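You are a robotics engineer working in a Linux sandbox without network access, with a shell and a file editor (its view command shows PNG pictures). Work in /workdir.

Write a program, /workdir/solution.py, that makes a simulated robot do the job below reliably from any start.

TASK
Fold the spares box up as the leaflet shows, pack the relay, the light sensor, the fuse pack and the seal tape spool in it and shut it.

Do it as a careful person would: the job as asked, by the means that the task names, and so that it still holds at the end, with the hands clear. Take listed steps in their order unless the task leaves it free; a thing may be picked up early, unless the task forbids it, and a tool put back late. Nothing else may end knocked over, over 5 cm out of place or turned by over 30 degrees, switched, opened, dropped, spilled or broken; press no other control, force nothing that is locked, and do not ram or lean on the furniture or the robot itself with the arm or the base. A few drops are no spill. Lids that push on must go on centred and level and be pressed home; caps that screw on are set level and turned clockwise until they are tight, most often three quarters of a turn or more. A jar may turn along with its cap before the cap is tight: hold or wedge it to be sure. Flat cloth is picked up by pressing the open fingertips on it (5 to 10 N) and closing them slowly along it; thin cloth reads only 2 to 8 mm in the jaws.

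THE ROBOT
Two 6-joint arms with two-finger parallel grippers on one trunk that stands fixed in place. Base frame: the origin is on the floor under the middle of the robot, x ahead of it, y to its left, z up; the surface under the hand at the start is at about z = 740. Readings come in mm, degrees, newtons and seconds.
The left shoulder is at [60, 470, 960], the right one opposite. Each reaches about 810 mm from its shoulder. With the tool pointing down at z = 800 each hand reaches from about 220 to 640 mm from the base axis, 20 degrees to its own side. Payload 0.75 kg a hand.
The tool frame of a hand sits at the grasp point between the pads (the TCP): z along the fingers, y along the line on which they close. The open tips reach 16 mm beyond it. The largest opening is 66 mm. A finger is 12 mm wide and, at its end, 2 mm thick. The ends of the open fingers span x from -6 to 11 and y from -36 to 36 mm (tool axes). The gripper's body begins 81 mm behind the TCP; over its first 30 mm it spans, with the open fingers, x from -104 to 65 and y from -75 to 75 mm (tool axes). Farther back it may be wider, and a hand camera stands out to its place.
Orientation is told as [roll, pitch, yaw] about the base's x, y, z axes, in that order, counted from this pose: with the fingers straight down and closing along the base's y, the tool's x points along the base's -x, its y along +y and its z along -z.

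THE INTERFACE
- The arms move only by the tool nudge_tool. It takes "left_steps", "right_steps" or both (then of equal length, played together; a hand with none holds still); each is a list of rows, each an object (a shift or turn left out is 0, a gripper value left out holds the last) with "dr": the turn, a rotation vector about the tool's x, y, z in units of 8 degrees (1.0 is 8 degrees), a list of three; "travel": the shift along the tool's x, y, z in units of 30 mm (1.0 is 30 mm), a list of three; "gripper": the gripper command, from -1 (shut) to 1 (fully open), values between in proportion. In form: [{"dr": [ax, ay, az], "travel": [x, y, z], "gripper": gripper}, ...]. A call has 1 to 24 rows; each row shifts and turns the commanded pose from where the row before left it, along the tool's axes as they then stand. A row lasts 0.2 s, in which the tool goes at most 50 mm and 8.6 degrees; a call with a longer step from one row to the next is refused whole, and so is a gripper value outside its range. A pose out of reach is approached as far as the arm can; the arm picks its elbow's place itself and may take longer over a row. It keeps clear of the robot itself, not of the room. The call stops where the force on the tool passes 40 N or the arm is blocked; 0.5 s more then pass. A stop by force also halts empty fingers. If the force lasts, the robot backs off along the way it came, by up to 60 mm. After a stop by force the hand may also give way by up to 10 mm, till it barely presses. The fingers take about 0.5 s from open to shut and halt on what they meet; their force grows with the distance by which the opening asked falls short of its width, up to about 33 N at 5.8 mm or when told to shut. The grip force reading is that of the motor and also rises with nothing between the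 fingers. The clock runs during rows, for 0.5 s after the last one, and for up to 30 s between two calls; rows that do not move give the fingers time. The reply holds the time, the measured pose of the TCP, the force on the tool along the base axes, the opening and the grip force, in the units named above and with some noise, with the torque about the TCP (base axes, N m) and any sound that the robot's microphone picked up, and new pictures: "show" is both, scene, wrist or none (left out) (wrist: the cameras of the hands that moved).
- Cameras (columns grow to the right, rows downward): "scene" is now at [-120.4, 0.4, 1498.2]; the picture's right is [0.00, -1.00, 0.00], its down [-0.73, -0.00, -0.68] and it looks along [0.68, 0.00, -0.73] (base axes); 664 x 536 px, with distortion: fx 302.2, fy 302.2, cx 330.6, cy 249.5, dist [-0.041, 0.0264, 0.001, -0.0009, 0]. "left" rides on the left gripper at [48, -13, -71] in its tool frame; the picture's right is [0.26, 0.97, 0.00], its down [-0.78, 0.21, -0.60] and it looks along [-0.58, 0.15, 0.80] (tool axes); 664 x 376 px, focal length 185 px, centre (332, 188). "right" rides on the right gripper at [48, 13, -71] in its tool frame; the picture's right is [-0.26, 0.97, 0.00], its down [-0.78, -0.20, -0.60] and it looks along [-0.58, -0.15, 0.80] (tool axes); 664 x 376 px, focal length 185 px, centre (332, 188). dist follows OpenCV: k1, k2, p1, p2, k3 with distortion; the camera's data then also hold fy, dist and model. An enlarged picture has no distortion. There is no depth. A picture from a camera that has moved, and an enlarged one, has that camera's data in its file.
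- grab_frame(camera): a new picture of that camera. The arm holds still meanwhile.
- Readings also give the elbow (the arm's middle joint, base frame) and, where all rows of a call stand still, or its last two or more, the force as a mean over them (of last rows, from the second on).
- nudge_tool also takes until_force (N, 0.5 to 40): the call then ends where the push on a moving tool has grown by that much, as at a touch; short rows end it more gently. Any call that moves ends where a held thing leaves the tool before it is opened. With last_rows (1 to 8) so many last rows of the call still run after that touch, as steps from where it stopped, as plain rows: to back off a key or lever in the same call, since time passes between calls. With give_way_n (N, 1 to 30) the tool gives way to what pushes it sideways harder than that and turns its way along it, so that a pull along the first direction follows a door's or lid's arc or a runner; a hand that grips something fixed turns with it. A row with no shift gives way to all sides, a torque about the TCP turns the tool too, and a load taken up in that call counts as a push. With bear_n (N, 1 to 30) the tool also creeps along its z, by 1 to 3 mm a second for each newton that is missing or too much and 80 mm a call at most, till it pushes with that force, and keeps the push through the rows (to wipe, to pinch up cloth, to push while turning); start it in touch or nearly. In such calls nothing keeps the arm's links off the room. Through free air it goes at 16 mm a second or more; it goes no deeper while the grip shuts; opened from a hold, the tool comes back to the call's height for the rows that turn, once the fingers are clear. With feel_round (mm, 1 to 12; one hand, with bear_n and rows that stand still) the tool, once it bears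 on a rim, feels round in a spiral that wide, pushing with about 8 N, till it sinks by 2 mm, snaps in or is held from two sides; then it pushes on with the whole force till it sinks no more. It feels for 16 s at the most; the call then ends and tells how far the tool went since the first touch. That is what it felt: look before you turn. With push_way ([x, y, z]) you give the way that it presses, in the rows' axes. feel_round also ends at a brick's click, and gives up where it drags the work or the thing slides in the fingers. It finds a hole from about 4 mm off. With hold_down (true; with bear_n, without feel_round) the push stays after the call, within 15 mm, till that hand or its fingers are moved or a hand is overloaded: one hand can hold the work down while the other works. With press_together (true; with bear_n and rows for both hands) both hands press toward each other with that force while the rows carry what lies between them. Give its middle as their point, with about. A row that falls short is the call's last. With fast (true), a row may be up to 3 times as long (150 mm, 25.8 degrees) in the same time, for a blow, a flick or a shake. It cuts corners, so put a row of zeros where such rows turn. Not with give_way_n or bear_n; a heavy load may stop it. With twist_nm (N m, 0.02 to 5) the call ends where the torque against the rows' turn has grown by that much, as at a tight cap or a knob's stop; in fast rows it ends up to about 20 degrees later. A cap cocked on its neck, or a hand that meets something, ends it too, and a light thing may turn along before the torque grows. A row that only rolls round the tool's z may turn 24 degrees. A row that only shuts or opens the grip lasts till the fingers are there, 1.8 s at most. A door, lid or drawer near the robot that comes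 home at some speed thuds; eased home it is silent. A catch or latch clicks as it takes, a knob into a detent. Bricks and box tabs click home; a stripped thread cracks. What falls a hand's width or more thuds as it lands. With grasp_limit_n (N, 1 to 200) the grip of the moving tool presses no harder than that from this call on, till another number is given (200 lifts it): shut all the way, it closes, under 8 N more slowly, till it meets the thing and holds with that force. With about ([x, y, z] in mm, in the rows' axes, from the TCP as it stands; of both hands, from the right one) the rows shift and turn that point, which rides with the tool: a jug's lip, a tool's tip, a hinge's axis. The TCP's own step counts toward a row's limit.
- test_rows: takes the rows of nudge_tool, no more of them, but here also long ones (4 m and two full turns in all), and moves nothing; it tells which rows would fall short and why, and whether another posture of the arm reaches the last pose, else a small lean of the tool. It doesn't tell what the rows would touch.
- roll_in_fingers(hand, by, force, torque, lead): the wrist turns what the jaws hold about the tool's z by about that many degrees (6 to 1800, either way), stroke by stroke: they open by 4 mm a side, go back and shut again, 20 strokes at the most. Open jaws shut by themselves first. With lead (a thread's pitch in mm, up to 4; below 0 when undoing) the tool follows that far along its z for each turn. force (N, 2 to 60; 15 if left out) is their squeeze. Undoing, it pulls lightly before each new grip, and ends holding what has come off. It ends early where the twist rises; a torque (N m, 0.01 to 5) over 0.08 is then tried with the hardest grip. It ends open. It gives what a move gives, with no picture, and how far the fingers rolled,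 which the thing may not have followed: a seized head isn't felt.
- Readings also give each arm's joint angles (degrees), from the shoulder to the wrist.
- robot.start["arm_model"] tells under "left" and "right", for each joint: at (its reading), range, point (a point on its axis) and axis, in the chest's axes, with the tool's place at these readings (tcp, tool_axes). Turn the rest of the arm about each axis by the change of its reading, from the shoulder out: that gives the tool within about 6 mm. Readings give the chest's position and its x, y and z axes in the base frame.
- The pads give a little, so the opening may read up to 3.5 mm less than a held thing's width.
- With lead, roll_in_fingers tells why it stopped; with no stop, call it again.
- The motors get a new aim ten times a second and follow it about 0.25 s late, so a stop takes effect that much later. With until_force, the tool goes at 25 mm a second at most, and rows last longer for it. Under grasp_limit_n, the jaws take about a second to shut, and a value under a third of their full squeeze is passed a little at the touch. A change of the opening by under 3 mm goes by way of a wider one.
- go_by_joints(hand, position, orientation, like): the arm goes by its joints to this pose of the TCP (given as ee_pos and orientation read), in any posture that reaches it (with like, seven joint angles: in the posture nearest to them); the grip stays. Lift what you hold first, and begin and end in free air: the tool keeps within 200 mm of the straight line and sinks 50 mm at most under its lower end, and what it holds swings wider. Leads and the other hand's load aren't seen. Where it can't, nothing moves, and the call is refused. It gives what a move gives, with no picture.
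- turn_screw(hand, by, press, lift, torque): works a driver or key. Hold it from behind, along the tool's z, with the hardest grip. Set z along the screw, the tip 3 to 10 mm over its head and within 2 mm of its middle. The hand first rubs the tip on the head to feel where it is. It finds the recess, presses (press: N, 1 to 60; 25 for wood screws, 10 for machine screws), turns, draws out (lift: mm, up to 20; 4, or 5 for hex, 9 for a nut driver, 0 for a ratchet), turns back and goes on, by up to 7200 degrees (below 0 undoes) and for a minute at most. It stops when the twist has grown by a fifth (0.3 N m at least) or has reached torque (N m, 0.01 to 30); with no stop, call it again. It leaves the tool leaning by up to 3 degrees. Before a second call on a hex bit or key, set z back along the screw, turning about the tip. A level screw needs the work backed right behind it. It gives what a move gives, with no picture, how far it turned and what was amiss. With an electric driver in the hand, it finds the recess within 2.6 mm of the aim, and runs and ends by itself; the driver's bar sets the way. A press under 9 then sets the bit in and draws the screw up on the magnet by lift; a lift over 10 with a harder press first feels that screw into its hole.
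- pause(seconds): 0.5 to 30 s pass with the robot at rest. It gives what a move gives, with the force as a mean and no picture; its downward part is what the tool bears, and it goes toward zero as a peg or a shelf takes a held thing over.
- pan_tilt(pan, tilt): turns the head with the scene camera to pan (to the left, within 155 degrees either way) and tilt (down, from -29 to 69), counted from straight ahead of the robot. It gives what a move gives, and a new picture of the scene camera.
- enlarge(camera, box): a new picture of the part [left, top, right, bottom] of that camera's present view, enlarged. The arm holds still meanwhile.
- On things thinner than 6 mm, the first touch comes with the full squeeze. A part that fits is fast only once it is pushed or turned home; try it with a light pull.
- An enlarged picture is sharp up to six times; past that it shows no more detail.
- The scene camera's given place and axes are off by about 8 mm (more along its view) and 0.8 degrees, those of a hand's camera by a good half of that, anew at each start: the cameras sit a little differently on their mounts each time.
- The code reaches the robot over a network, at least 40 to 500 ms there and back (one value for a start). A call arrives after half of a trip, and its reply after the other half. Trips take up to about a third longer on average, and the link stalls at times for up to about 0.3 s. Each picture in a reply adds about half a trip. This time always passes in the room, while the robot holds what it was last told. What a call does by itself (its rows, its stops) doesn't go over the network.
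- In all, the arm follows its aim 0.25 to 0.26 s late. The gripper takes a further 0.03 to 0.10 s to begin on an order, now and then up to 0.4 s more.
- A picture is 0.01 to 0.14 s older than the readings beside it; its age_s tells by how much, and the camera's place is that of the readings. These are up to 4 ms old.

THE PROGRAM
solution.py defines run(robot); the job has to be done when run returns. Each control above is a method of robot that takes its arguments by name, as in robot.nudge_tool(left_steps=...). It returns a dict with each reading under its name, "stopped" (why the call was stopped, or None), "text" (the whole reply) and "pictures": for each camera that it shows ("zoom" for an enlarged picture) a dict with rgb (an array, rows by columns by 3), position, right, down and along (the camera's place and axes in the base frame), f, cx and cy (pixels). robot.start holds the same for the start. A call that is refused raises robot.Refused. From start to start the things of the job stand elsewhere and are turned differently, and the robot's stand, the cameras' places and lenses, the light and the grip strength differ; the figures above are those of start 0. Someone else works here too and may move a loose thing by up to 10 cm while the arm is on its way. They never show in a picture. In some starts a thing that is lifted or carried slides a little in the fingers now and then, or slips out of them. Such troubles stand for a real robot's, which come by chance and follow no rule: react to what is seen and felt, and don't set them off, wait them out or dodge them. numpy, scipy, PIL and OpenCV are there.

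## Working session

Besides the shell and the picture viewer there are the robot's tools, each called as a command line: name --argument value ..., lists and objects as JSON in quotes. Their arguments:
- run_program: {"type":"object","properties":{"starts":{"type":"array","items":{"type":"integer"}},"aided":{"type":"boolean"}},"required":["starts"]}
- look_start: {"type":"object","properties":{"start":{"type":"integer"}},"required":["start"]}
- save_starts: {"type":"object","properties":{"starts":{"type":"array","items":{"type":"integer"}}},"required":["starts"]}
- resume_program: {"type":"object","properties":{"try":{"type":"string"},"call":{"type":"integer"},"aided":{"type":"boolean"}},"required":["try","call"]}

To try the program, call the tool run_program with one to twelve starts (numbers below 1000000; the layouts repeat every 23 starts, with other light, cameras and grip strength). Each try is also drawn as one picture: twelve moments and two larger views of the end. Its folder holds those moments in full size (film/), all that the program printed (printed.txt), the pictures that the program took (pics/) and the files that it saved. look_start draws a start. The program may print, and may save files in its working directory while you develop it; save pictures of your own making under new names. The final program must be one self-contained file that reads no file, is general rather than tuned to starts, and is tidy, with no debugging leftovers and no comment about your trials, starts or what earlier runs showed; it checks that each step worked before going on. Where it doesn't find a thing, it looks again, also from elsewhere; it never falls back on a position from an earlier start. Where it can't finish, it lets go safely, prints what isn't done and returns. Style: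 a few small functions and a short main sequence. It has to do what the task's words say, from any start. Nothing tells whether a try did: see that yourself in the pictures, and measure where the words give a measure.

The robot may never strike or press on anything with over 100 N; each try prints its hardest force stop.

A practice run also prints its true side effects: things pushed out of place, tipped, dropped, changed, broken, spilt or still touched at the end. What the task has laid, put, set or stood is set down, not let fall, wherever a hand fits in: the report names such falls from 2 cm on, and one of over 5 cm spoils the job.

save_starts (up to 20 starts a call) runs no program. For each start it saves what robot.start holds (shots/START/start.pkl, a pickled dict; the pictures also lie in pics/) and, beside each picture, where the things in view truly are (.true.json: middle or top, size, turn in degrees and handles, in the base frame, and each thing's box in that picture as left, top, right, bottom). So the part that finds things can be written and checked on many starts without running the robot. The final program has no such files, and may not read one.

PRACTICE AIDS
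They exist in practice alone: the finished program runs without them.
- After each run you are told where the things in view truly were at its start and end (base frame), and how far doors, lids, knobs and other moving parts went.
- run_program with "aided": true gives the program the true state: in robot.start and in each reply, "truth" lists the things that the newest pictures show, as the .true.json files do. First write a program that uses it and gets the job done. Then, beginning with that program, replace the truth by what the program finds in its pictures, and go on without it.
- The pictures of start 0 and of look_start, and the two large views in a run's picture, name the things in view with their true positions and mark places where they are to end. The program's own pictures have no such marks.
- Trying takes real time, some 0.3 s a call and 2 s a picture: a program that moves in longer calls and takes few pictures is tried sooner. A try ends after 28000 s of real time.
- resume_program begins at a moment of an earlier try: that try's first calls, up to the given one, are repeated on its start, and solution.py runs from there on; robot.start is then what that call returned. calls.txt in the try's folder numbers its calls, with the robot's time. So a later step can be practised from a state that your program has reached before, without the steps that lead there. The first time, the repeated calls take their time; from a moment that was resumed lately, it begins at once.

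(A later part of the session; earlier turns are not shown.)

```bash
cd /workdir; ls; wc -l src/*.py; cat mk.sh; cat src/a.py
```

```text
an1.py
an2.py
an3.py
an4.py
an5.py
an6.py
an7.py
an8.py
an9.py
col.py
dev
ears.pkl
ed.py
geo.py
h.pkl
held.pkl
home.pkl
lay.pkl
lay.py
lk.py
locked.pkl
log.pkl
mk.sh
mk2.sh
mock.py
mont.py
ov.py
pics
pnp.pkl
raised.pkl
rect.py
runs
s19.pkl
s19b.pkl
shots
sides.pkl
solution.py
src
start0
top.py
tv.py
wings.pkl
  362 src/a.py
  283 src/b.py
  691 src/c.py
   82 src/dev.py
 1418 total
#!/bin/bash
# mk.sh [plain | run call 'python steps'] ; env STOP
cd /workdir; cat src/a.py src/b.py src/c.py > solution.py
[ "$1" == plain ] && sed -i "/^ *#D /d" solution.py && exit
python3 - "$@" <<'P'
import sys,glob,pickle,base64,os,re
s=open('solution.py').read()
s=re.sub(r'^( *)#D (.*)$',r'\1\2',s,flags=re.M)+open('src/dev.py').read()
if os.environ.get('STOP'): s+=f"STOP={os.environ['STOP']!r}\n"
if os.environ.get("TRIES"): s+=f"TRIES={os.environ['TRIES']}\n"
if len(sys.argv)>1:
    f=open(glob.glob(f'runs/{sys.argv[1]}*/states.pkl')[0],'rb')
    while True:
        S=pickle.load(f)
        if S['n']==int(sys.argv[2]): break
    s+=f"RESUME=pickle.loads(base64.b64decode({base64.b64encode(pickle.dumps(S))!r}))\ndef steps(job):\n    "+sys.argv[3].replace('\\n','\n    ')+'\n'
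open('solution.py','w').write(s)
P
"""Fold the spares box, pack the four spares in it and shut it.

Lengths are in mm, angles in degrees, forces in newtons. Box coordinates start under the middle
of the box's floor: u runs towards the robot, v towards the lid and w upwards.
"""
from collections import namedtuple
from functools import partial
from itertools import product

import cv2
import numpy as np
from scipy.ndimage import map_coordinates
from scipy.optimize import least_squares, minimize
from scipy.spatial.transform import Rotation


class Trouble(Exception):
    """A move or a check went wrong; the step can be tried again."""


class Unfinished(Exception):
    """A step has used up its tries."""


# ---------------------------------------------------------------- geometry

def vec(*values):
    return np.array(values, float)


TABLE = 740.0
ZERO, U, V, UP, DOWN = vec(0, 0, 0), vec(1, 0, 0), vec(0, 1, 0), vec(0, 0, 1), vec(0, 0, -1)
norm = np.linalg.norm


def turn(axis, angle=1.0):
    """Matrix of the turn about an axis, or of a rotation vector."""
    return cv2.Rodrigues(np.radians(axis * angle))[0]


def turn_vector(matrix):
    return Rotation.from_matrix(matrix).as_rotvec(degrees=True)


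def wrap(angle):
    return (angle + 180) % 360 - 180


def bearing(direction):
    return np.degrees(np.arctan2(direction[1], direction[0]))


def slant(tilt, towards):
    """The direction that leans from straight down by tilt towards a bearing."""
    return turn(UP, towards) @ turn(V, -tilt) @ DOWN


def tool_axes(z, x):
    """Tool axes with the fingers along z and the camera as nearly towards x as can be."""
    x = x - z * (x @ z)
    x = x / norm(x)
    return np.stack([x, np.cross(z, x), z], 1)


def leaning(tilt, towards):
    """Tool axes for leaning fingers that close level, with the camera underneath."""
    return tool_axes(slant(tilt, towards), turn(UP, towards) @ -U)


# The point between the fingertips, the tool's axes, the force to exert and the jaws' opening.
Pose = namedtuple("Pose", "tip axes push gap", defaults=(ZERO, 0.0))


def raised(pose, height):
    return pose._replace(tip=pose.tip + UP * height, push=ZERO)


def between(a, b, t):
    """The pose a share t of the way from a to b; the opening changes in steps of over 3 mm."""
    steps = max(1, int(abs(b.gap - a.gap) / 3.3))
    return Pose(a.tip + (b.tip - a.tip) * t, a.axes @ turn(turn_vector(a.axes.T @ b.axes), t),
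                a.push + (b.push - a.push) * t, a.gap + (b.gap - a.gap) * round(steps * t) / steps)


def rows_between(a, b, step):
    """Number of rows that keeps shift, turn and change of force gentle."""
    return int(np.ceil(max(1, norm(b.tip - a.tip) / step, norm(b.push - a.push) / 6,
                           norm(turn_vector(a.axes.T @ b.axes)) / 6) - 1e-6))


# ---------------------------------------------------------------- arms

class Arm:
    """Kinematics of one arm, with the sag, friction and give of its soft joints."""

    LOW, HIGH = vec(-175, -104, 2, -175, -105, -175), vec(175, 70, 178, 175, 126, 175)
    GIVE = vec(.9, .3, .3, 1.5, .5, 4) / 1000     # degrees per N mm
    UPPER, FORE, HAND = vec(59.55, 0, 300), 300, 216
    TIP = vec(0, 0, 16)                           # fingertips, from the robot's grasp point
    UPRIGHT = np.diag([-1., 1, -1])

    def __init__(self, name, side):
        self.name, self.side = name, side
        self.shoulder = vec(60, 470 * side, 960)
        self.signs = vec(-1, 1, 1, -1, 1, -1) if side > 0 else np.ones(6)
        self.rest = Pose(vec(330, 260 * side, 1090), self.UPRIGHT)
        self.errors = np.zeros(15)   # joint offsets, camera shift, camera turn, base shift
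        self.goal = self.rest
        self.joints = self.heading = self.command = None
        self.loaded = False

    def chain(self, q):
        """Points on the joints' axes, those axes, the tip and the tool's axes."""
        base = turn(UP, q[0])
        upper = base @ turn(V, q[1])
        fore = upper @ turn(V, q[2])
        twist = fore @ turn(UP, q[3])
        tool = twist @ turn(V, q[4]) @ turn(UP, q[5])
        elbow = self.shoulder + upper @ self.UPPER
        wrist = elbow + fore[:, 2] * self.FORE
        return (np.array([self.shoulder, self.shoulder, elbow, wrist, wrist, wrist]),
                np.array([UP, base[:, 1], base[:, 1], fore[:, 2], twist[:, 1], tool[:, 2]]),
                wrist + tool[:, 2] * self.HAND, tool)

    def jacobian(self, q):
        points, axes, tip, _ = self.chain(q)
        return np.hstack([np.cross(axes, tip - points), axes]).T

    def true_place(self, q, errors=None):
        """Where tip and tool axes really are when the joints read q."""
        errors = self.errors if errors is None else errors
        tip, axes = self.chain(q + errors[:6])[2:]
        return tip + errors[12:], axes

    def camera(self, q, mount, errors=None):
        """Where the hand's camera really is, and its axes, from its nominal place on the tool."""
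        errors = self.errors if errors is None else errors
        tip, axes = self.true_place(q, errors)
        return tip + axes @ (mount[0] + errors[6:9]), axes @ turn(errors[9:12]) @ mount[1]

    def postures(self, pose):
        """Both sets of joint readings that give a pose; none if it is out of reach."""
        wrist = pose.tip - self.errors[12:] - pose.axes[:, 2] * self.HAND - self.shoulder
        a, b, d = norm(self.UPPER), self.FORE, norm(wrist)
        if d >= a + b:
            return []
        pan, slope = bearing(wrist), np.degrees(np.arccos(wrist[2] / d))
        upper = slope - np.degrees(np.arccos((a * a + d * d - b * b) / (2 * a * d))
                                   + np.arctan2(self.UPPER[0], self.UPPER[2]))
        fore = slope + np.degrees(np.arccos((b * b + d * d - a * a) / (2 * b * d)))
        m = (turn(UP, pan) @ turn(V, fore)).T @ pose.axes
        twist, roll = bearing(m[:, 2]), bearing((-m[2, 0], m[2, 1]))
        bend = np.degrees(np.arccos(np.clip(m[2, 2], -1, 1)))
        return [vec(pan, upper, fore - upper, *wrap(q)) - self.errors[:6]
                for q in (vec(twist, bend, roll), vec(twist + 180, -bend, roll + 180))]

    def margin(self, q):
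        """Degrees to the nearest joint limit or to a straight wrist."""
        return min((q - self.LOW).min(), (self.HIGH - q).min(), abs(q[4]) - 5)

    def nearest(self, pose, q):
        return min(self.postures(pose), key=lambda p: np.abs(p - q).sum(), default=None)

    def plan(self, poses):
        """The margin left along a path, and the posture to start it in."""
        path = list(poses[:1])
        for a, b in zip(poses, poses[1:]):
            n = rows_between(a._replace(push=ZERO), b._replace(push=ZERO), 40)
            path += [between(a, b, (i + 1) / n) for i in range(n)]
        best = -90, None
        for flipped, first in enumerate(self.postures(path[0])):
            q, room = first, 15
            for pose in path:
                before, q = q, self.nearest(pose, q)
                if q is None:
                    return -90, None
                room = min(room, self.margin(q), 35 - np.abs(q - before).max())
            if room - 3 * flipped > best[0]:
                best = room - 3 * flipped, first
        return best

    def lag(self, q):
        """How far the joints come to rest from their command, through weight and friction."""
        _, axes, _, tool = self.chain(q)
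        upper, fore = np.sin(np.radians([q[1] + 11.2, q[1] + q[2]]))
        hand = axes @ np.cross(tool[:, 2], DOWN)
        sag = vec(0, .63 * upper + .78 * fore + .22 * hand[1], .59 * fore + .2 * hand[1],
                  .4 * hand[3], .4 * hand[4], 0)
        return sag - vec(.2, .4 + .5 * upper, .47, .18, .17, .24) * self.heading

    def aim_at(self, q, pose):
        """Note and return the command (grasp point, axes) under which the arm settles at q."""
        give = self.GIVE * (self.jacobian(q)[:3].T @ pose.push)
        tip, axes = self.chain(q - self.lag(q) + give)[2:]
        self.joints, self.goal, self.command = q, pose, (tip - axes @ self.TIP, axes)
        return self.command

    def row_to(self, pose):
        """The next row of nudge_tool."""
        q = self.nearest(pose, self.joints)
        if q is None or (q < self.LOW).any() or (q > self.HIGH).any():
            raise Trouble(f"the {self.name} arm does not reach")
        self.heading = np.clip(self.heading + (q - self.joints) / .12, -1, 1)
        (point, axes), gap = self.command, self.goal.gap
        new_point, new_axes = self.aim_at(q, pose)
        row = {"travel": list(axes.T @ (new_point - point) / 30),
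               "dr": list(turn_vector(axes.T @ new_axes) / 8)}
        return row if pose.gap == gap else dict(row, gripper=pose.gap / 33 - 1)

    def read(self, reply):
        """The joint readings, sharpened by the reading of the tool's pose."""
        axes = Rotation.from_euler("xyz", reply[self.name + "_orientation"], degrees=True)
        axes = axes.as_matrix() @ self.UPRIGHT
        tip = reply[self.name + "_ee_pos"] + axes @ self.TIP
        q = np.delete(reply[self.name + "_joint angles"], 2) * self.signs
        weights = vec(1, 1, 1, 150, 150, 150)
        for _ in range(2):
            now, now_axes = self.chain(q)[2:]
            miss = np.r_[tip - now, np.radians(turn_vector(axes @ now_axes.T))] * weights
            jac = np.radians(self.jacobian(q)) * weights[:, None]
            q = q + np.linalg.solve(jac.T @ jac + .05 * np.eye(6), jac.T @ miss)
        return q

    def restart(self, reply):
        """Take the command to be where the arm now stands, as the robot does after a stop."""
        self.joints, self.heading = self.read(reply), np.zeros(6)
        tip, axes = self.chain(self.joints)[2:]
        self.command = tip - axes @ self.TIP, axes
        self.goal = Pose(*self.true_place(self.joints), ZERO, self.goal.gap)


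class Hands:
    """Moves the two arms and keeps the robot's latest readings."""

    def __init__(self, robot):
        self.robot, self.reply = robot, robot.start
        self.arms = Arm("left", 1), Arm("right", -1)
        self.clicks = 0
        for arm in self.arms:
            arm.goal = arm.goal._replace(gap=66)
            arm.restart(self.reply)

    def call(self, control, **arguments):
        try:
            self.reply = getattr(self.robot, control)(**arguments)
        except self.robot.Refused as why:
            raise Trouble(f"refused: {why}") from why
        self.clicks += self.reply["text"].count("click")
        if self.reply["stopped"]:
            raise Trouble(self.reply["stopped"].split(" (the readings")[0])

    def other(self, arm):
        return self.arms[arm is self.arms[0]]

    def tip(self, arm):
        return arm.true_place(arm.read(self.reply))[0]

    def gap(self, arm):
        return self.reply[arm.name + "_finger_gap"]

    def move(self, ways, step=12, rest=0, **options):
        """Lead each arm in ways through its poses along straight lines, all in step."""
        rows = {arm: [] for arm in ways}
        for poses in zip(*ways.values()):
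            n = max(rows_between(arm.goal, pose, step) for arm, pose in zip(ways, poses))
            for arm, pose in zip(ways, poses):
                start = arm.goal
                rows[arm] += [arm.row_to(between(start, pose, (i + 1) / n)) for i in range(n)]
        rows = {arm.name + "_steps": steps + [{}] * rest for arm, steps in rows.items()}
        for i in range(0, max(map(len, rows.values())), 24):
            self.call("nudge_tool", **options, **{name: steps[i:i + 24] for name, steps in rows.items()})

    def go(self, arm, *poses, **pace):
        self.move({arm: poses}, **pace)

    def grip(self, arm, gap):
        """Set the jaws' opening and return what they then measure."""
        if gap != arm.goal.gap:
            self.go(arm, arm.goal._replace(gap=gap), rest=3)
        return self.gap(arm)

    def lift(self, arm, height=80):
        self.go(arm, raised(arm.goal, 0), raised(arm.goal, height), step=20)

    def travel(self, arm, *poses):
        """Go by the joints to the first pose, in a posture from which the others can follow."""
        room, q = arm.plan(poses)
        if room < 0:
            raise Trouble(f"the {arm.name} arm does not reach")
        arm.heading = np.clip((q - arm.joints) / 2, -1, 1)
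        point, axes = arm.aim_at(q, poses[0]._replace(gap=arm.goal.gap))
        angles = Rotation.from_matrix(axes @ arm.UPRIGHT).as_euler("xyz", degrees=True)
        self.call("go_by_joints", hand=arm.name, position=list(point), orientation=list(angles),
                  like=list(np.insert(q * arm.signs, 2, 0)))
        self.grip(arm, poses[0].gap)

    def hover(self, arm, *poses, height=80):
        self.travel(arm, raised(poses[0], height), *poses)

    def park(self):
        """Take both hands, the higher one first, out of the scene camera's way."""
        for arm in sorted(self.arms, key=lambda arm: -arm.goal.tip[2]):
            if norm(arm.goal.tip - arm.rest.tip) > 1:
                self.travel(arm, arm.rest._replace(gap=arm.goal.gap))

    def press(self, arm, force):
        """Push down harder or softer till the hand reads that force."""
        for _ in range(4):
            missing = force - self.reply[arm.name + "_contact_force"][2]
            if abs(missing) < 1.5:
                break
            self.go(arm, arm.goal._replace(push=arm.goal.push + DOWN * missing), rest=1)

    def work(self, arm, *poses, **pace):
        """Move one hand while the other, which holds the box down, braces against its push."""
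        holder = self.other(arm)
        braced = [holder.goal._replace(push=vec(*-pose.push[:2] / 2, holder.goal.push[2]))
                  for pose in poses]
        self.move({arm: poses, holder: braced}, **pace)

    def trace(self, arm, poses, step, most):
        """Work through poses one by one, learning the push that keeps the tip on them."""
        extra = ZERO
        for pose in poses:
            push = pose.push + extra
            push = push * min(1, most / (norm(push) + 1e-6))
            self.work(arm, pose._replace(push=push), step=step)
            jac = arm.jacobian(arm.joints)[:3]
            softness = np.radians(jac * arm.GIVE) @ jac.T + .3 * np.eye(3)
            more = .7 * np.linalg.solve(softness, pose.tip - self.tip(arm))
            extra = push - pose.push + more * min(1, 4 / (norm(more) + 1e-6))

    def recover(self):
        for _ in range(3):
            try:
                self.let_go()
                return self.park()
            except Trouble as why:
                print(f"letting go: {why}")
        raise Unfinished("getting the hands clear")

    def let_go(self):
        """After trouble: set down what is carried, open pinching jaws and rise clear."""
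        for arm in self.arms:
            arm.restart(self.reply)
        for arm in self.arms:
            if self.gap(arm) > 1.5:
                if arm.loaded:
                    self.set_down(arm)
                gap = min(66, self.gap(arm) + (12 if arm.loaded else 36))
                self.go(arm, arm.goal._replace(gap=gap), rest=3, grasp_limit_n=200)
            arm.loaded = False
            if arm.goal.tip[2] < TABLE + 100:
                self.lift(arm, TABLE + 110 - arm.goal.tip[2])

    def set_down(self, arm):
        """Lower the hand till what it carries touches something."""
        way = arm.goal.axes.T @ DOWN * (arm.goal.tip[2] - TABLE - 4) / 24 / 30
        self.reply = self.robot.nudge_tool(until_force=8, **{arm.name + "_steps": [{"travel": list(way)}] * 24})
        arm.restart(self.reply)
```

```bash
cd /workdir; cat src/c.py
```

```text
class Job(Hands):
    """The hands, together with what the cameras have shown."""

    def __init__(self, robot):
        super().__init__(robot)
        self.wide = View(robot.start["pictures"]["scene"])
        self.camera = self.box = self.table_edge = self.station = None

    @property
    def front(self):
        """The arm on the side of the front wall."""
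        return self.arms[int(self.box.place[2] > 0)]

    @property
    def back(self):
        return self.other(self.front)

    def inward(self, arm):
        """The sign of v in which an arm reaches across the box."""
        return 1 if arm is self.front else -1

    def scene(self, points):
        """An enlarged view of the scene camera that takes in some points."""
        pixels = self.wide.pixels(np.array(points, float))
        size = np.tile(self.wide.card.shape[::-1], 2)
        box = np.clip(np.r_[pixels.min(0), pixels.max(0)], 0, size - 1)
        return View(self.robot.enlarge(camera="scene", box=[int(b) for b in box])["pictures"]["zoom"], self.camera)

    def overview(self):
        return self.scene([(x, y, TABLE) for x in (170, 780) for y in (-520, 520)])

    def close_up(self):
        ends = [matrix @ PANELS[name][1].mean(0) + shift for name, (matrix, shift) in self.box.panels().items()]
        return self.scene([end + vec(x, y, 0) for end in ends for x in (-85, 85) for y in (-85, 85)])

    def wrist(self, arm):
        """A view of a hand's camera, with the joint readings and the camera's place on the tool."""
        self.call("pause", seconds=.5)
        view, q = View(self.robot.grab_frame(camera=arm.name)["pictures"][arm.name]), arm.read(self.reply)
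        tip, axes = arm.chain(q)[2:]
        mount = axes.T @ (view.position - tip), axes.T @ view.axes
        view.position, view.axes = arm.camera(q, mount)
        return view, q, mount

    def search(self):
        """Find the box anywhere on the table."""
        view = self.overview()
        guesses = ([Box((430, 0, way + d)) for way in (-90, 90) for d in (-30, 0, 30)] if self.box is None else
                   [Box(self.box.place + (0, y, 0), self.box.angles) for y in (-90, 0, 90)])
        self.box = max((view.fit_place(box, 40) for box in guesses), key=view.match)
        return view

    def look(self, *folds):
        """Measure the box and some of its folds; returns how far it lies from where it was thought."""
        before = self.box
        for _ in range(3):
            view, guess = self.close_up(), self.box
            self.box = view.fit_box(guess, [[names] if isinstance(names, str) else names for names in folds])
            if view.agreement(self.box) < .85:
                self.search()
            elif self.box.distance(guess) < 30:
                return self.box.distance(before)
        raise Trouble("the box is not where it can be made out")

    def approach(self, arm, path, height=70):
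        """Hover over the first pose of path(), and follow the box if it has moved meanwhile."""
        for _ in range(3):
            self.hover(arm, *path(), height=height)
            if self.look() < 10:
                return
        raise Trouble("the box does not lie still")


def attempt(job, what, act, done, tries=5, placed=True):
    """Do a step, with the box at its station, till a look shows that it is done."""
    for _ in range(tries):
        if placed and job.station:
            slide(job)
        try:
            act()
            job.park()
        except Trouble as why:
            print(f"{what}: {why}")
            job.recover()
        if done():
            return
        print(f"{what}: not yet")
    raise Unfinished(what)


# ---------------------------------------------------------------- calibration

# Bearing, tilt and roll of the hand, and how far it stands back from and above the blank's middle.
SURVEY = ((50, 10, 0, 90, 190), (10, 25, 0, 90, 150), (95, 25, 0, 100, 130), (60, 25, -90, 20, 140),
          (100, 40, -60, 90, 110), (50, 25, 70, 60, 150), (20, 35, 110, 60, 110), (50, 40, 150, 110, 110),
          (60, 30, 0, 130, 90))


def survey(job, arm):
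    """Views of the flat blank from many postures of one arm."""
    for towards, tilt, roll, back, height in SURVEY:
        axes = leaning(tilt, -arm.side * towards) @ turn(UP, -arm.side * roll)
        sight = axes @ vec(-.15, arm.side * .1, 1)
        tip = job.box.point(0, 50, height) - turn(UP, bearing(sight)) @ U * back
        for share in np.arange(0, .5, .03):
            pose = Pose(tip + (arm.shoulder - tip) * (share, share, 0), axes, ZERO, 66)
            room, q = arm.plan([pose])
            if room > 8 and q[2] > 30 and q[4] > 0:
                job.travel(arm, pose)
                yield (arm, *job.wrist(arm))
                break
    job.park()


def fit_arms(job, shots):
    """Fit the arms' errors, and the blank's place, to the views of the blank."""
    seen = []
    for arm, view, q, mount in shots:
        view.position, view.axes = arm.camera(q, mount)
        fit = view.fit_blank(job.box)
        if fit:
            seen.append((arm, q, mount, fit[0], np.linalg.cholesky(np.linalg.inv(.3 * (fit[1] + np.eye(6)))).T))
    if min(sum(shot[0] is arm for shot in seen) for arm in job.arms) < 4:
        raise Trouble("the hands' cameras do not make out the blank")
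    spread = np.tile(vec(1, 1, 1, 3, 2, 3, 4, 4, 4, .4, .4, .4, 2, 2, 2), 2)

    def with_blank(x, position, axes):
        return job.box.origin + vec(x[30], x[31], 0) + turn(UP, x[32]) @ (position - job.box.origin), turn(UP, x[32]) @ axes

    def misses(x):
        found = [x[:30] / spread]
        for arm, q, mount, camera, weights in seen:
            position, axes = with_blank(x, *camera)
            model_position, model_axes = arm.camera(q, mount, x[:15] if arm.side > 0 else x[15:30])
            found.append(weights @ np.r_[axes.T @ (model_position - position),
                                         np.radians(turn_vector(axes.T @ model_axes)) * 300])
        return np.concatenate(found)

    x = least_squares(misses, np.zeros(33), loss="soft_l1").x
    job.arms[0].errors, job.arms[1].errors = x[:15], x[15:30]
    job.camera = with_blank(x, *job.camera)
    job.box = Box(job.box.place + x[30:])


def calibrate(job):
    """Use the flat blank as a target to bring the scene camera and both arms into one frame."""
    def act():
        job.park()
        job.search()
        job.look()
        fit = job.close_up().fit_blank(job.box)
        if fit is None:
            raise Trouble("the scene camera does not make out the blank")
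        job.camera = fit[0]
        shots = [shot for arm in job.arms for shot in survey(job, arm)]
        if job.look() > 3:
            raise Trouble("the blank has been moved")
        for _ in range(2):
            fit_arms(job, shots)
        job.table_edge = job.overview().table_edge()

    attempt(job, "finding the blank", act, lambda: job.table_edge is not None)


# ---------------------------------------------------------------- holding and sliding the box

def holding_pose(job, arm, u, v, tilt, swing, w=3, force=0):
    return job.box.pose((u, v, w), slant(tilt, (90 + swing) * job.inward(arm)), push=DOWN * force)


def holding_swing(job, arm, spot):
    """The room left in the joints by the best swing of a holding hand, and that swing."""
    poses = {swing: holding_pose(job, arm, *spot, swing) for swing in (0, -20, 20, -40, 40)}
    return max(((min(arm.plan([raised(pose, 70), pose])[0], 8), swing) for swing, pose in poses.items()), key=lambda way: way[0])


def hold(job, arm, *spot, force=26):
    """Press the box down on the table with the shut fingertips at u, v and some tilt."""
    pose = partial(holding_pose, job, arm, *spot, holding_swing(job, arm, spot)[1])
    job.approach(arm, lambda: [pose()])
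    job.go(arm, pose(w=12), step=20)
    job.go(arm, pose(w=4), pose(force=.6 * force), step=5)
    job.press(arm, force)
    if job.look() > 12:
        raise Trouble("the box has moved under the hand")


def side_grip(job, arm, sign, v, tilt, box=None, w=26, gap=0, force=0):
    """The pose in which the jaws straddle a standing side."""
    return (box or job.box).pose((86.6 * sign, v, w), slant(tilt, 90 * job.inward(arm)), push=DOWN * force, gap=gap, edge=5)


def rim_grip(job, box=None, w=31, gap=0, force=0, back=0):
    """The pose in which the jaws straddle the front wall from the robot's side, clear of the lid's way."""
    z = slant(50, 180)
    return (box or job.box).pose(vec(48, -68.2, w) - z * back, z, push=DOWN * force, gap=gap, edge=5)


def take_wall(job, arm, grip, gap=44):
    job.approach(arm, lambda: [grip(gap=gap)], height=60)
    job.go(arm, grip(gap=gap))
    if job.grip(arm, 0) < .5:
        raise Trouble("the jaws have missed the wall")


def slide(job):
    """Take the box by a standing wall and slide it to its station, square to the robot."""
    def goal():
        return Box((*job.station, 90 * np.sign(job.box.place[2])), job.box.angles)

    def act():
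        if job.box.angles["inner wall"] > 80:
            grips = [(job.front, partial(rim_grip, job), 31)]
        else:
            grips = [(arm, partial(side_grip, job, arm, sign, -25 * job.inward(arm), tilt), 26)
                     for tilt, arm, (end, sign) in product((25, 38), job.arms, ENDS) if job.box.angles[end + " side"] > 70]
        arm, grip, w = max(grips, key=lambda g: min(g[0].plan([raised(g[1](), 60), g[1](), g[1](box=goal())])[0], 10))
        take_wall(job, arm, grip)
        job.go(arm, grip(w=w + 3), grip(box=goal(), w=w + 3), grip(box=goal(), w=w - 1))
        job.box = goal()
        job.grip(arm, 44)
        job.lift(arm, 70)

    def done():
        job.look()
        return job.box.distance(goal()) < 15

    if job.box.distance(goal()) > 15:
        attempt(job, "sliding the box", act, done, placed=False)


# ---------------------------------------------------------------- creasing flat panels

ENDS = ("near", 1), ("far", -1)

# A panel, the arm that folds it, a point on its hinge, the way to its edge and its width; the way
# the fingers lean along the hinge, by how much, and outwards; the angle to which it is overbent,
# and for how many seconds; and u, v and tilt of the other hand's hold.
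Crease = namedtuple("Crease", "panel arm hinge out width along lean splay top wait spot")


def edge_pose(job, fold, angle, lift=0, squeeze=0, away=0, w=0, inset=0, deep=0):
    """The pose in which the inner face of the outer finger meets a panel's edge at some angle."""
    axes, tipped = np.stack([fold.out, fold.along, UP], 1), turn(V, -angle)
    point = (vec(away, 0, 1.5 + w) + tipped @ vec(fold.width - inset, 0, -1.5)
             + deep * vec(-np.sin(np.radians(fold.splay)), 0, -1))
    return job.box.pose(fold.hinge + axes @ point, axes @ turn(V, fold.splay) @ slant(fold.lean, 90), -fold.along,
                        axes @ tipped @ vec(-squeeze, 0, lift), 66, fold.out)


def pry(job, fold):
    """Lift a flat panel by friction on its cut edge, so that it stays a little off the table."""
    arm, edge = fold.arm, partial(edge_pose, job, fold)
    for squeeze in 11, 12.5, 14, 14:
        job.go(arm, edge(0, away=6, w=10), step=20)
        job.go(arm, edge(0, away=5, w=2), edge(0, -1, away=5), step=3)
        w = np.clip(job.tip(arm)[2] - arm.goal.tip[2], -2, 2)
        job.work(arm, edge(0, away=4, w=w), edge(0, 0, 3, w=w), edge(0, 0, squeeze, w=w), step=2, rest=1)
        #D note(job, f'w{w:.1f}', arm)
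        job.work(arm, edge(0, .5, squeeze, w=w + 2), step=1)
        #D note(job, '', arm)
        job.work(arm, *[edge(20 * k, 5 * k, squeeze) for k in (.4, .7, 1)], step=3, rest=4)
        slip = (arm.goal.tip - job.tip(arm)) @ job.box.axes @ fold.out
        #D note(job, 'up', arm)
        job.work(arm, edge(20, 2.5, 2), edge(20, away=8), step=5)
        if slip < 12:
            return
    raise Trouble("the edge does not lift")


def crease(job, fold):
    """Get under a panel and overbend it, so that it springs back to about upright."""
    arm, edge = fold.arm, partial(edge_pose, job, fold)
    hold(job, job.other(arm), *fold.spot)
    job.hover(arm, edge(0, away=5), edge(fold.top))
    if job.box.angles[fold.panel] < 15:
        pry(job, fold)
    job.go(arm, edge(0, away=5, w=1.5), step=5)
    job.work(arm, edge(0, -1, away=4), edge(0, -1, 5, away=-1), edge(12, 3, 7, deep=3), edge(24, 5, 7, deep=4),
             edge(36, 5, 4, deep=6), step=4)
    angles = [a for a in (75, 95, 115, 130, 142, 152) if a < fold.top] + [fold.top] * 2
    job.trace(arm, [edge(55, 4, 2, deep=10)] + [edge(a, 4 + max(0, a - 120) / 9, inset=10) for a in angles], 6, 15)
    job.call("pause", seconds=fold.wait)
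    job.work(arm, *[edge(fold.top - d, lift, inset=10) for d, lift in ((15, 4), (40, 2), (60, 0))], edge(fold.top / 2 - 5, away=8))
    job.lift(arm, 70)
    job.lift(job.other(arm))


def room_for(job, fold):
    """Degrees of joint travel, or half millimetres of room on the table, that a crease leaves."""
    start = edge_pose(job, fold, 0, away=5)
    rail = [(start.tip + start.axes @ vec(0, y, -112))[0] for y in (-75, 75)]
    edge = job.box.point(*fold.hinge + fold.out * fold.width)[0]
    return min(fold.arm.plan([raised(start, 80), start, edge_pose(job, fold, fold.top)])[0],
               holding_swing(job, job.other(fold.arm), fold.spot)[0],
               (min(rail) - 215) / 2, (625 - max(rail)) / 2, (edge - job.table_edge) / 2)


def side_creases(job, ends):
    """The ways to crease some sides, the preferred ones first."""
    for (u, v, spot), (end, sign), arm in product(((0, 10, -35), (30, 30, -35), (30, 10, -55), (30, 55, -10)),
                                                  ends, (job.front, job.back)):
        way = job.inward(arm)
        for lean in (30, 42)[::sign]:
            yield Crease(end + " side", arm, vec(86.6 * sign, spot * way, 0), U * sign, 48, V * way,
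                         lean, 9, 160, 8, (u, v * way, 42))


def fold_side(job, ends):
    """Stand up the handiest one of some sides; returns the other end."""
    def act():
        crease(job, max(side_creases(job, ends), key=lambda fold: min(room_for(job, fold), 8)))

    def done():
        job.look(end + " side", end + " front ear", end + " back ear")
        return job.box.angles[end + " side"] > 80

    first = max(side_creases(job, ends), key=lambda fold: min(room_for(job, fold), 8))
    ends = [(end, sign)] = [(end, sign) for end, sign in ends if first.panel.startswith(end)]
    attempt(job, f"folding the {end} side", act, done)
    return ENDS[sign > 0]


def fold_lid_panel(job, fold, least):
    def done():
        job.look(fold.panel)
        return job.box.angles[fold.panel] > least

    attempt(job, "folding the " + fold.panel, partial(crease, job, fold), done)


# ---------------------------------------------------------------- ears and front wall

def fold_ear(job, end, sign, way):
    """Turn in the ear of the near or far side at the front (way 1) or the back (way -1)."""
< truncated lines 336-343 >
...   z = turn(V, np.interp(angle, (0, 90, 140), (8, 0, -20))) @ slant(27, 90)
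        return job.box.pose(mirror * point, mirror * z, mirror * (hand @ -V), mirror * (ear @ -U * force), 50,
                            mirror * (hand @ U), edge=5)

    def act():
        hold(job, job.other(arm), -32 * sign, *((35, 38) if way > 0 else (-15, 32)), force=20)
        start = pad(-40, radius=38, away=8)
        job.hover(arm, start, pad(45), pad(90), pad(162), height=60)
        job.go(arm, start, step=15)
        job.work(arm, pad(-10, 1), pad(20, 2), pad(50, 2))
        job.trace(arm, [pad(a, 2.5) for a in (80, 105, 130, 150, 162, 162)], 10, 7)
        job.call("pause", seconds=4)
        job.work(arm, pad(140, 1), pad(115), pad(95), pad(90, away=10))
        job.lift(arm, 70)
        job.lift(job.other(arm))

    def done():
        job.look(name, end + " side")
        return job.box.angles[name] > 78

    attempt(job, "turning in the " + name, act, done)


def under_front(job, angle, lift=0, radius=84, w=0, gap=0, u=0):
    """The pose of the finger under the strip that makes the front wall, raised by some angle."""
    tipped = turn(U, -angle)
    return job.box.pose(vec(u, -71.6, 1.5 + w) + tipped @ vec(0, -radius, -4), slant(np.interp(angle, (0, 90), (35, 25)), 90),
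                        U, tipped @ UP * lift, gap, V)


def over_front(job, angle, gap, force):
    """The pose of the finger that rolls the inner wall over the top of the standing front wall."""
    tipped = turn(U, -angle)
    point = (vec(0, -71.6, 49.5) + turn(U, -min(angle * .8, 90)) @ UP * 6.8
             + tipped @ vec(0, -1.5 - 2 * max(0, tipped[2, 2]), 32))
    return job.box.pose(point, slant(np.interp(angle, (30, 90, 120), (25, 5, 0)), 90), U, tipped @ V * force, gap, V, edge=5)


def start_front(job):
    """Lift the box by a side, get a finger under the front strip and bend it up a little."""
    arm, holder = job.front, job.back
    side, under = partial(side_grip, job, holder, 1, -20, 25), partial(under_front, job, u=55)

    def act():
        take_wall(job, holder, side)
        job.hover(arm, under(0, radius=125, w=12), under(45), height=60)
        job.go(arm, under(0, radius=125, w=12), step=15)
        job.go(holder, side(w=62), step=8)
        job.go(arm, under(0, radius=86, w=12), step=8)
        job.move({arm: [under(18, 1)], holder: [side(force=6)]}, step=5)
        job.move({arm: [under(32, 3), under(45, 3)], holder: [side(force=8)] * 2}, step=6, rest=4)
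        job.move({arm: [under(30), under(15), under(0, radius=92, w=8)], holder: [side(force=2)] * 3}, step=10)
        job.go(arm, under(0, radius=125, w=8))
        job.grip(holder, 40)
        job.lift(holder, 70)
        job.lift(arm)

    def done():
        job.look("front wall")
        return job.box.angles["front wall"] > 9

    attempt(job, "raising the front wall", act, done)


def behind_front(job, v, w, tilt, gap):
    """The pose in which the outer finger meets the outside of a half rolled front wall."""
    return job.box.pose((0, v, w), slant(tilt, 90), U, gap=gap, finger=-V)


def astride_front(job, u, v, w, force=0, gap=0):
    return job.box.pose((u, v, w), DOWN, U, DOWN * force, gap)


def latch(job):
    """With the rolled wall lightly between one hand's jaws, press on its top with the other hand."""
    arm, front, spot = job.back, job.front, job.back.goal

    def top(v, w, force=0):
        return job.box.pose((50, v, w), slant(45, -110), push=DOWN * force)

    job.go(arm, raised(spot, 0), raised(spot, 40), top(-40, 66), top(-66, 60), step=15)
    job.go(front, front.goal, rest=3, grasp_limit_n=9)
    miss = (job.tip(front) - front.goal.tip - job.tip(arm) + arm.goal.tip) @ job.box.axes[:, 1]
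    for v in vec(-66, -63.5, -68.5, -61, -71) + miss:
        job.go(arm, top(v, 59), top(v, 54, 2), step=5)
        for force in 7, 12, 18:
            if not job.clicks:
                job.go(arm, top(v, 52, force), rest=2)
                #D note(job, f'top{v:.1f},{force}', arm)
        job.go(arm, top(v, 53), top(v, 60))
        if job.clicks:
            break
    job.go(arm, top(-40, 66), raised(spot, 40), raised(spot, 3), spot._replace(push=DOWN * 12), step=15)
    job.go(front, front.goal._replace(gap=30 if job.clicks else 66), rest=3, grasp_limit_n=200)
    job.lift(front, 60)


def press_home(job):
    """Press the latched front wall's top down flat."""
    top = partial(astride_front, job, 0)
    job.go(job.front, top(-67, 62), rest=2)
    v = -66.5 - (job.tip(job.front) - job.front.goal.tip) @ job.box.axes[:, 1]
    job.go(job.front, top(v, 54, 2), top(v, 52, 16), step=5, rest=2)
    #D note(job, 'home', job.front)
    job.lift(job.front, 50)


def roll_front(job):
    """Raise the front wall, roll it over the ears and press its tabs into their slots."""
    arm, under, over, behind = job.front, partial(under_front, job), partial(over_front, job), partial(behind_front, job)

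    def act():
        hold(job, job.back, 0, 36, 43)
        if job.box.angles["inner wall"] < 25:
            job.hover(arm, under(0, radius=125, w=8), under(85), over(135, 33, 0), height=60)
            job.go(arm, under(0, radius=125, w=8), under(0, radius=92, w=8))
            job.work(arm, under(15, 1), under(30, 2), under(45, 2), step=10)
            job.work(arm, under(65, 2, gap=50), step=6)
            job.trace(arm, [under(85, 2, gap=50), over(25, 50, 3), over(50, 50, 4), over(70, 50, 5), over(90, 50, 6)], 8, 15)
            job.trace(arm, [over(105, 46, 7), over(120, 39, 7), over(135, 33, 5)], 8, 10)
        else:
            job.hover(arm, behind(-125, 28, 35, 66), over(135, 33, 0), height=60)
            job.go(arm, behind(-125, 28, 35, 66), behind(-75, 36, 35, 66), behind(-74, 38, 15, 50), step=8)
            job.trace(arm, [over(120, 39, 4), over(135, 33, 5)], 8, 10)
        #D note(job, 'over', arm)
        job.work(arm, astride_front(job, -25, -62, 14, 3, 33), step=5)
        job.work(arm, astride_front(job, -25, -68.2, 12, 4, 0), step=5, rest=3)
        #D note(job, 'pinch%.0f' % job.gap(arm), arm)
        latch(job)
        if job.clicks:
            press_home(job)
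        job.lift(job.back)

    def done():
        job.look(("front wall", "wall top", "inner wall"), "front wall")
        return job.clicks > 0 and job.box.angles["front wall"] > 82

    job.clicks = 0
    attempt(job, "locking the front wall", act, done)
    job.box.angles.update(dict.fromkeys(("front wall", "wall top", "inner wall", "near front ear", "far front ear"), 90.))


# ---------------------------------------------------------------- packing

def locate(job, spare):
    """Where a spare lies; the hands' cameras look for it if the scene camera does not see it."""
    place = job.overview().find(spare)
    for arm in job.arms:
        for x, y in (330, 330), (520, 330), (420, 120):
            if place is None:
                job.travel(arm, Pose(vec(x, y * arm.side, TABLE + 170), leaning(0, -30 * arm.side), ZERO, 66))
                place = job.wrist(arm)[0].find(spare)
                job.park()
    if place is None:
        raise Trouble("it is not to be seen")
    return place


def carrying_path(job, arm, spare, place, tilt, towards, skew):
    """The poses from a spare on the table to its place in the box, low but for crossing the wall."""
    axes = turn(turn(UP, towards) @ U, skew) @ leaning(tilt, towards)
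    pick = Pose(vec(*place[:2], TABLE + 8) - axes @ U * 5, axes)
    u, v, way = spare.slot[0] * job.front.side, spare.slot[1], job.inward(arm)

    def over(v, w):
        return job.box.pose((u, v, w), slant(tilt, 90 * way), edge=5)

    if (pick.tip - job.box.origin) @ job.box.axes[:, 1] * way > -120:
        return [pick, raised(pick, 62), over(v, 70), over(v, 10)]
    return [pick, raised(pick, 32), over(-135 * way, 40), over(-125 * way, 70), over(v, 70), over(v, 10)]


def choose_grasp(job, spare, place):
    """The arm, and its tilt, bearing and skew, that leave most room in the joints."""
    def merit(grasp):
        path = carrying_path(job, grasp[0], spare, place, *grasp[1:])
        return min(grasp[0].plan([raised(path[0], 70)] + path)[0], 10) - abs(grasp[3]) / 2 - abs(grasp[1] - 20) / 10

    arm = job.arms[int(place[1] < job.box.place[1])]
    bearings = np.arange(0, 120, 30) * -arm.side if spare.width == 50 else (place[2], place[2] + 180)
    return max(((arm, tilt, towards, skew) for tilt in (20, 10, 25) for towards in bearings
                for skew in (0, -8, 8, -16, 16)), key=merit)


def pack(job, spare):
    """Pick up a spare and set it down in its place in the box."""
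    def act():
        place = locate(job, spare)
        for _ in range(4):
            arm, *grasp = choose_grasp(job, spare, place)
            path = carrying_path(job, arm, spare, place, *grasp)
            job.hover(arm, path[0]._replace(gap=66), *path, height=70)
            before, place = place, job.wrist(arm)[0].find(spare, near=place)
            if place is None:
                raise Trouble("the hand's camera does not see it")
            if norm(place[:2] - before[:2]) < 12 and (spare.width == 50 or abs(wrap(2 * (place[2] - before[2]))) < 40):
                break
        if spare.width != 50:
            grasp[1] += wrap(2 * (place[2] - grasp[1])) / 2
        path = carrying_path(job, arm, spare, place, *grasp)
        job.go(arm, raised(path[0], 35)._replace(gap=66), path[0]._replace(gap=66))
        width = job.grip(arm, 0)
        if width < 15:
            raise Trouble("the jaws have missed it")
        arm.loaded = True
        job.go(arm, *path[1:-1], step=15)
        job.go(arm, path[-1], step=8, rest=2)
        job.grip(arm, min(66, width + 10))
        arm.loaded = False
        job.lift(arm, 80)

    def done():
        job.look()
        return is_packed(job, spare)

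    attempt(job, "packing the " + spare.name, act, done)


def is_packed(job, spare):
    place = job.scene([job.box.point(u, v) for u in (-150, 120) for v in (-130, 130)]).find(spare)
    if place is None:
        return False
    u, v, _ = (vec(*place[:2], 0) - job.box.origin) @ job.box.axes
    return abs(u) < 68 and abs(v) < 50


# ---------------------------------------------------------------- the lid

def on_lid(point, wall, lid=0):
    """Where a point of the flat lid gets to when the back wall and the lid are turned up."""
    hinge, height = vec(0, 71.6, 1.5), V * 48
    return hinge + turn(U, wall) @ (height + turn(U, lid) @ (point - hinge - height))


def take_rim(job):
    take_wall(job, job.front, partial(rim_grip, job))
    job.go(job.front, rim_grip(job, force=10))


def start_lid(job):
    """Lift the lid by a wing, so that it stays a little off the table."""
    arm = job.back

    def wing(angle, gap=0):
        return job.box.pose(on_lid(vec(82, 195, 22), angle), turn(U, .9 * angle) @ slant(35, -90), V, gap=gap, edge=5)

    def act():
        take_rim(job)
        job.hover(arm, wing(0, 44), wing(55), height=60)
        job.go(arm, wing(0, 44))
        job.grip(arm, 0)
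        job.go(arm, wing(15), wing(30), wing(45), wing(55), step=10, rest=5)
        job.go(arm, wing(40), wing(30), step=10)
        for hand in arm, job.front:
            job.grip(hand, 44)
            job.lift(hand)

    def done():
        job.look("back wall")
        return job.box.angles["back wall"] > 9

    attempt(job, "raising the back wall", act, done)


def shut(job):
    """Push the lid up and over, tuck its flap in behind the front wall and press it down."""
    arm, front = job.back, job.front

    def push(wall, lid, radius=100, force=0, away=0):
        return job.box.pose(on_lid(vec(0, 119.6 + radius, -1.5 - away), wall, lid), slant(40, -90),
                            push=turn(U, wall + lid) @ UP * force)

    def tuck(v, w, force=0):
        return job.box.pose((0, v, w), slant(55, 90), push=V * force, edge=-1)

    def act():
        take_rim(job)
        job.hover(arm, push(7, 0, 195), push(20, 0, 118), push(90, 0), push(90, 90))
        job.go(arm, push(7, 0, 195), push(7, 0, 118), push(20, 0, 118))
        job.go(arm, push(40, 0, 120, 1), push(60, 0, 118, 1), push(80, 0, 110, 1), push(90, 0, force=2))
        job.go(arm, push(90, 15, force=3), *[push(90, lid, force=2) for lid in (30, 45, 55)], step=8)
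        job.grip(front, 22)
        job.go(front, rim_grip(job, gap=22, back=60), step=10)
        job.travel(front, tuck(-140, 100), tuck(-100, 68), tuck(-54, 67), tuck(-74, 40))
        job.go(front, tuck(-100, 68))
        job.go(arm, push(90, 66, force=2), step=5)
        job.go(front, tuck(-70, 67), tuck(-54, 67, 2), step=5)
        job.go(arm, push(86, 76, force=2), push(86, 81, force=2), step=5)
        job.go(front, tuck(-95, 67), tuck(-95, 40), tuck(-74, 40), step=10)
        job.go(arm, push(90, 84, force=3), push(90, 90, force=3), push(90, 90, force=8), step=5, rest=2)
        job.call("pause", seconds=5)
        job.go(front, tuck(-100, 45), tuck(-130, 130), step=20)
        job.lift(arm, 90)
        job.box.angles.update({"back wall": 90., "lid": 90.})

    def done():
        job.call("pause", seconds=5)
        job.look(("back wall", "lid"), "lid", "back wall")
        return job.box.angles["back wall"] + job.box.angles["lid"] > 175

    attempt(job, "shutting the lid", act, done)


# ---------------------------------------------------------------- the job

def folding_y(job):
    """A y for the box at which its front strip, and if possible its lid, are clear of the spares."""
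    view, way = job.overview(), job.front.side
    places = [view.find(spare) for spare in SPARES]
    ys = [place[1] * way for place in places if place is not None and abs(place[0] - 405) < 150]
    least, most = [y + 322 for y in ys if y < 0], [y - 232 for y in ys if y > 0]
    return way * np.clip(min([max([15] + least)] + most), -20, 50)


def fold_tray(job):
    y = folding_y(job)
    end, sign = fold_side(job, ENDS)
    job.station = max(430, job.table_edge + 155) if end == "near" else 405, y
    fold_side(job, [(end, sign)])
    job.station = 405, y
    for way in 1, -1:
        for end, sign in ENDS:
            fold_ear(job, end, sign, way)
    start_front(job)
    roll_front(job)


def fold_lid(job):
    y = 150 * job.front.side
    for end, sign in ENDS:
        job.station = max(415, job.table_edge + 143) if end == "near" else 415, y
        fold_lid_panel(job, Crease(end + " wing", job.back, vec(82 * sign, 205, 0), U * sign, 40, -V, 38, 12, 160, 8, (0, 150, 42)), 87)
    fold_lid_panel(job, Crease("flap", job.back, vec(35, 252.7, 0), V, 39, -U, 22, 12, 135, 2, (-25, 150, 45)), 68)
    job.station = 410, 10 * job.front.side
    start_lid(job)


def run(robot):
    job = Job(robot)
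    try:
        calibrate(job)
        fold_tray(job)
        for spare in SPARES:
            pack(job, spare)
        fold_lid(job)
        shut(job)
        print("The box is folded, packed and shut.")
    except (Unfinished, Trouble) as why:
        print(f"Not done: {why}, and the steps after it.")
```

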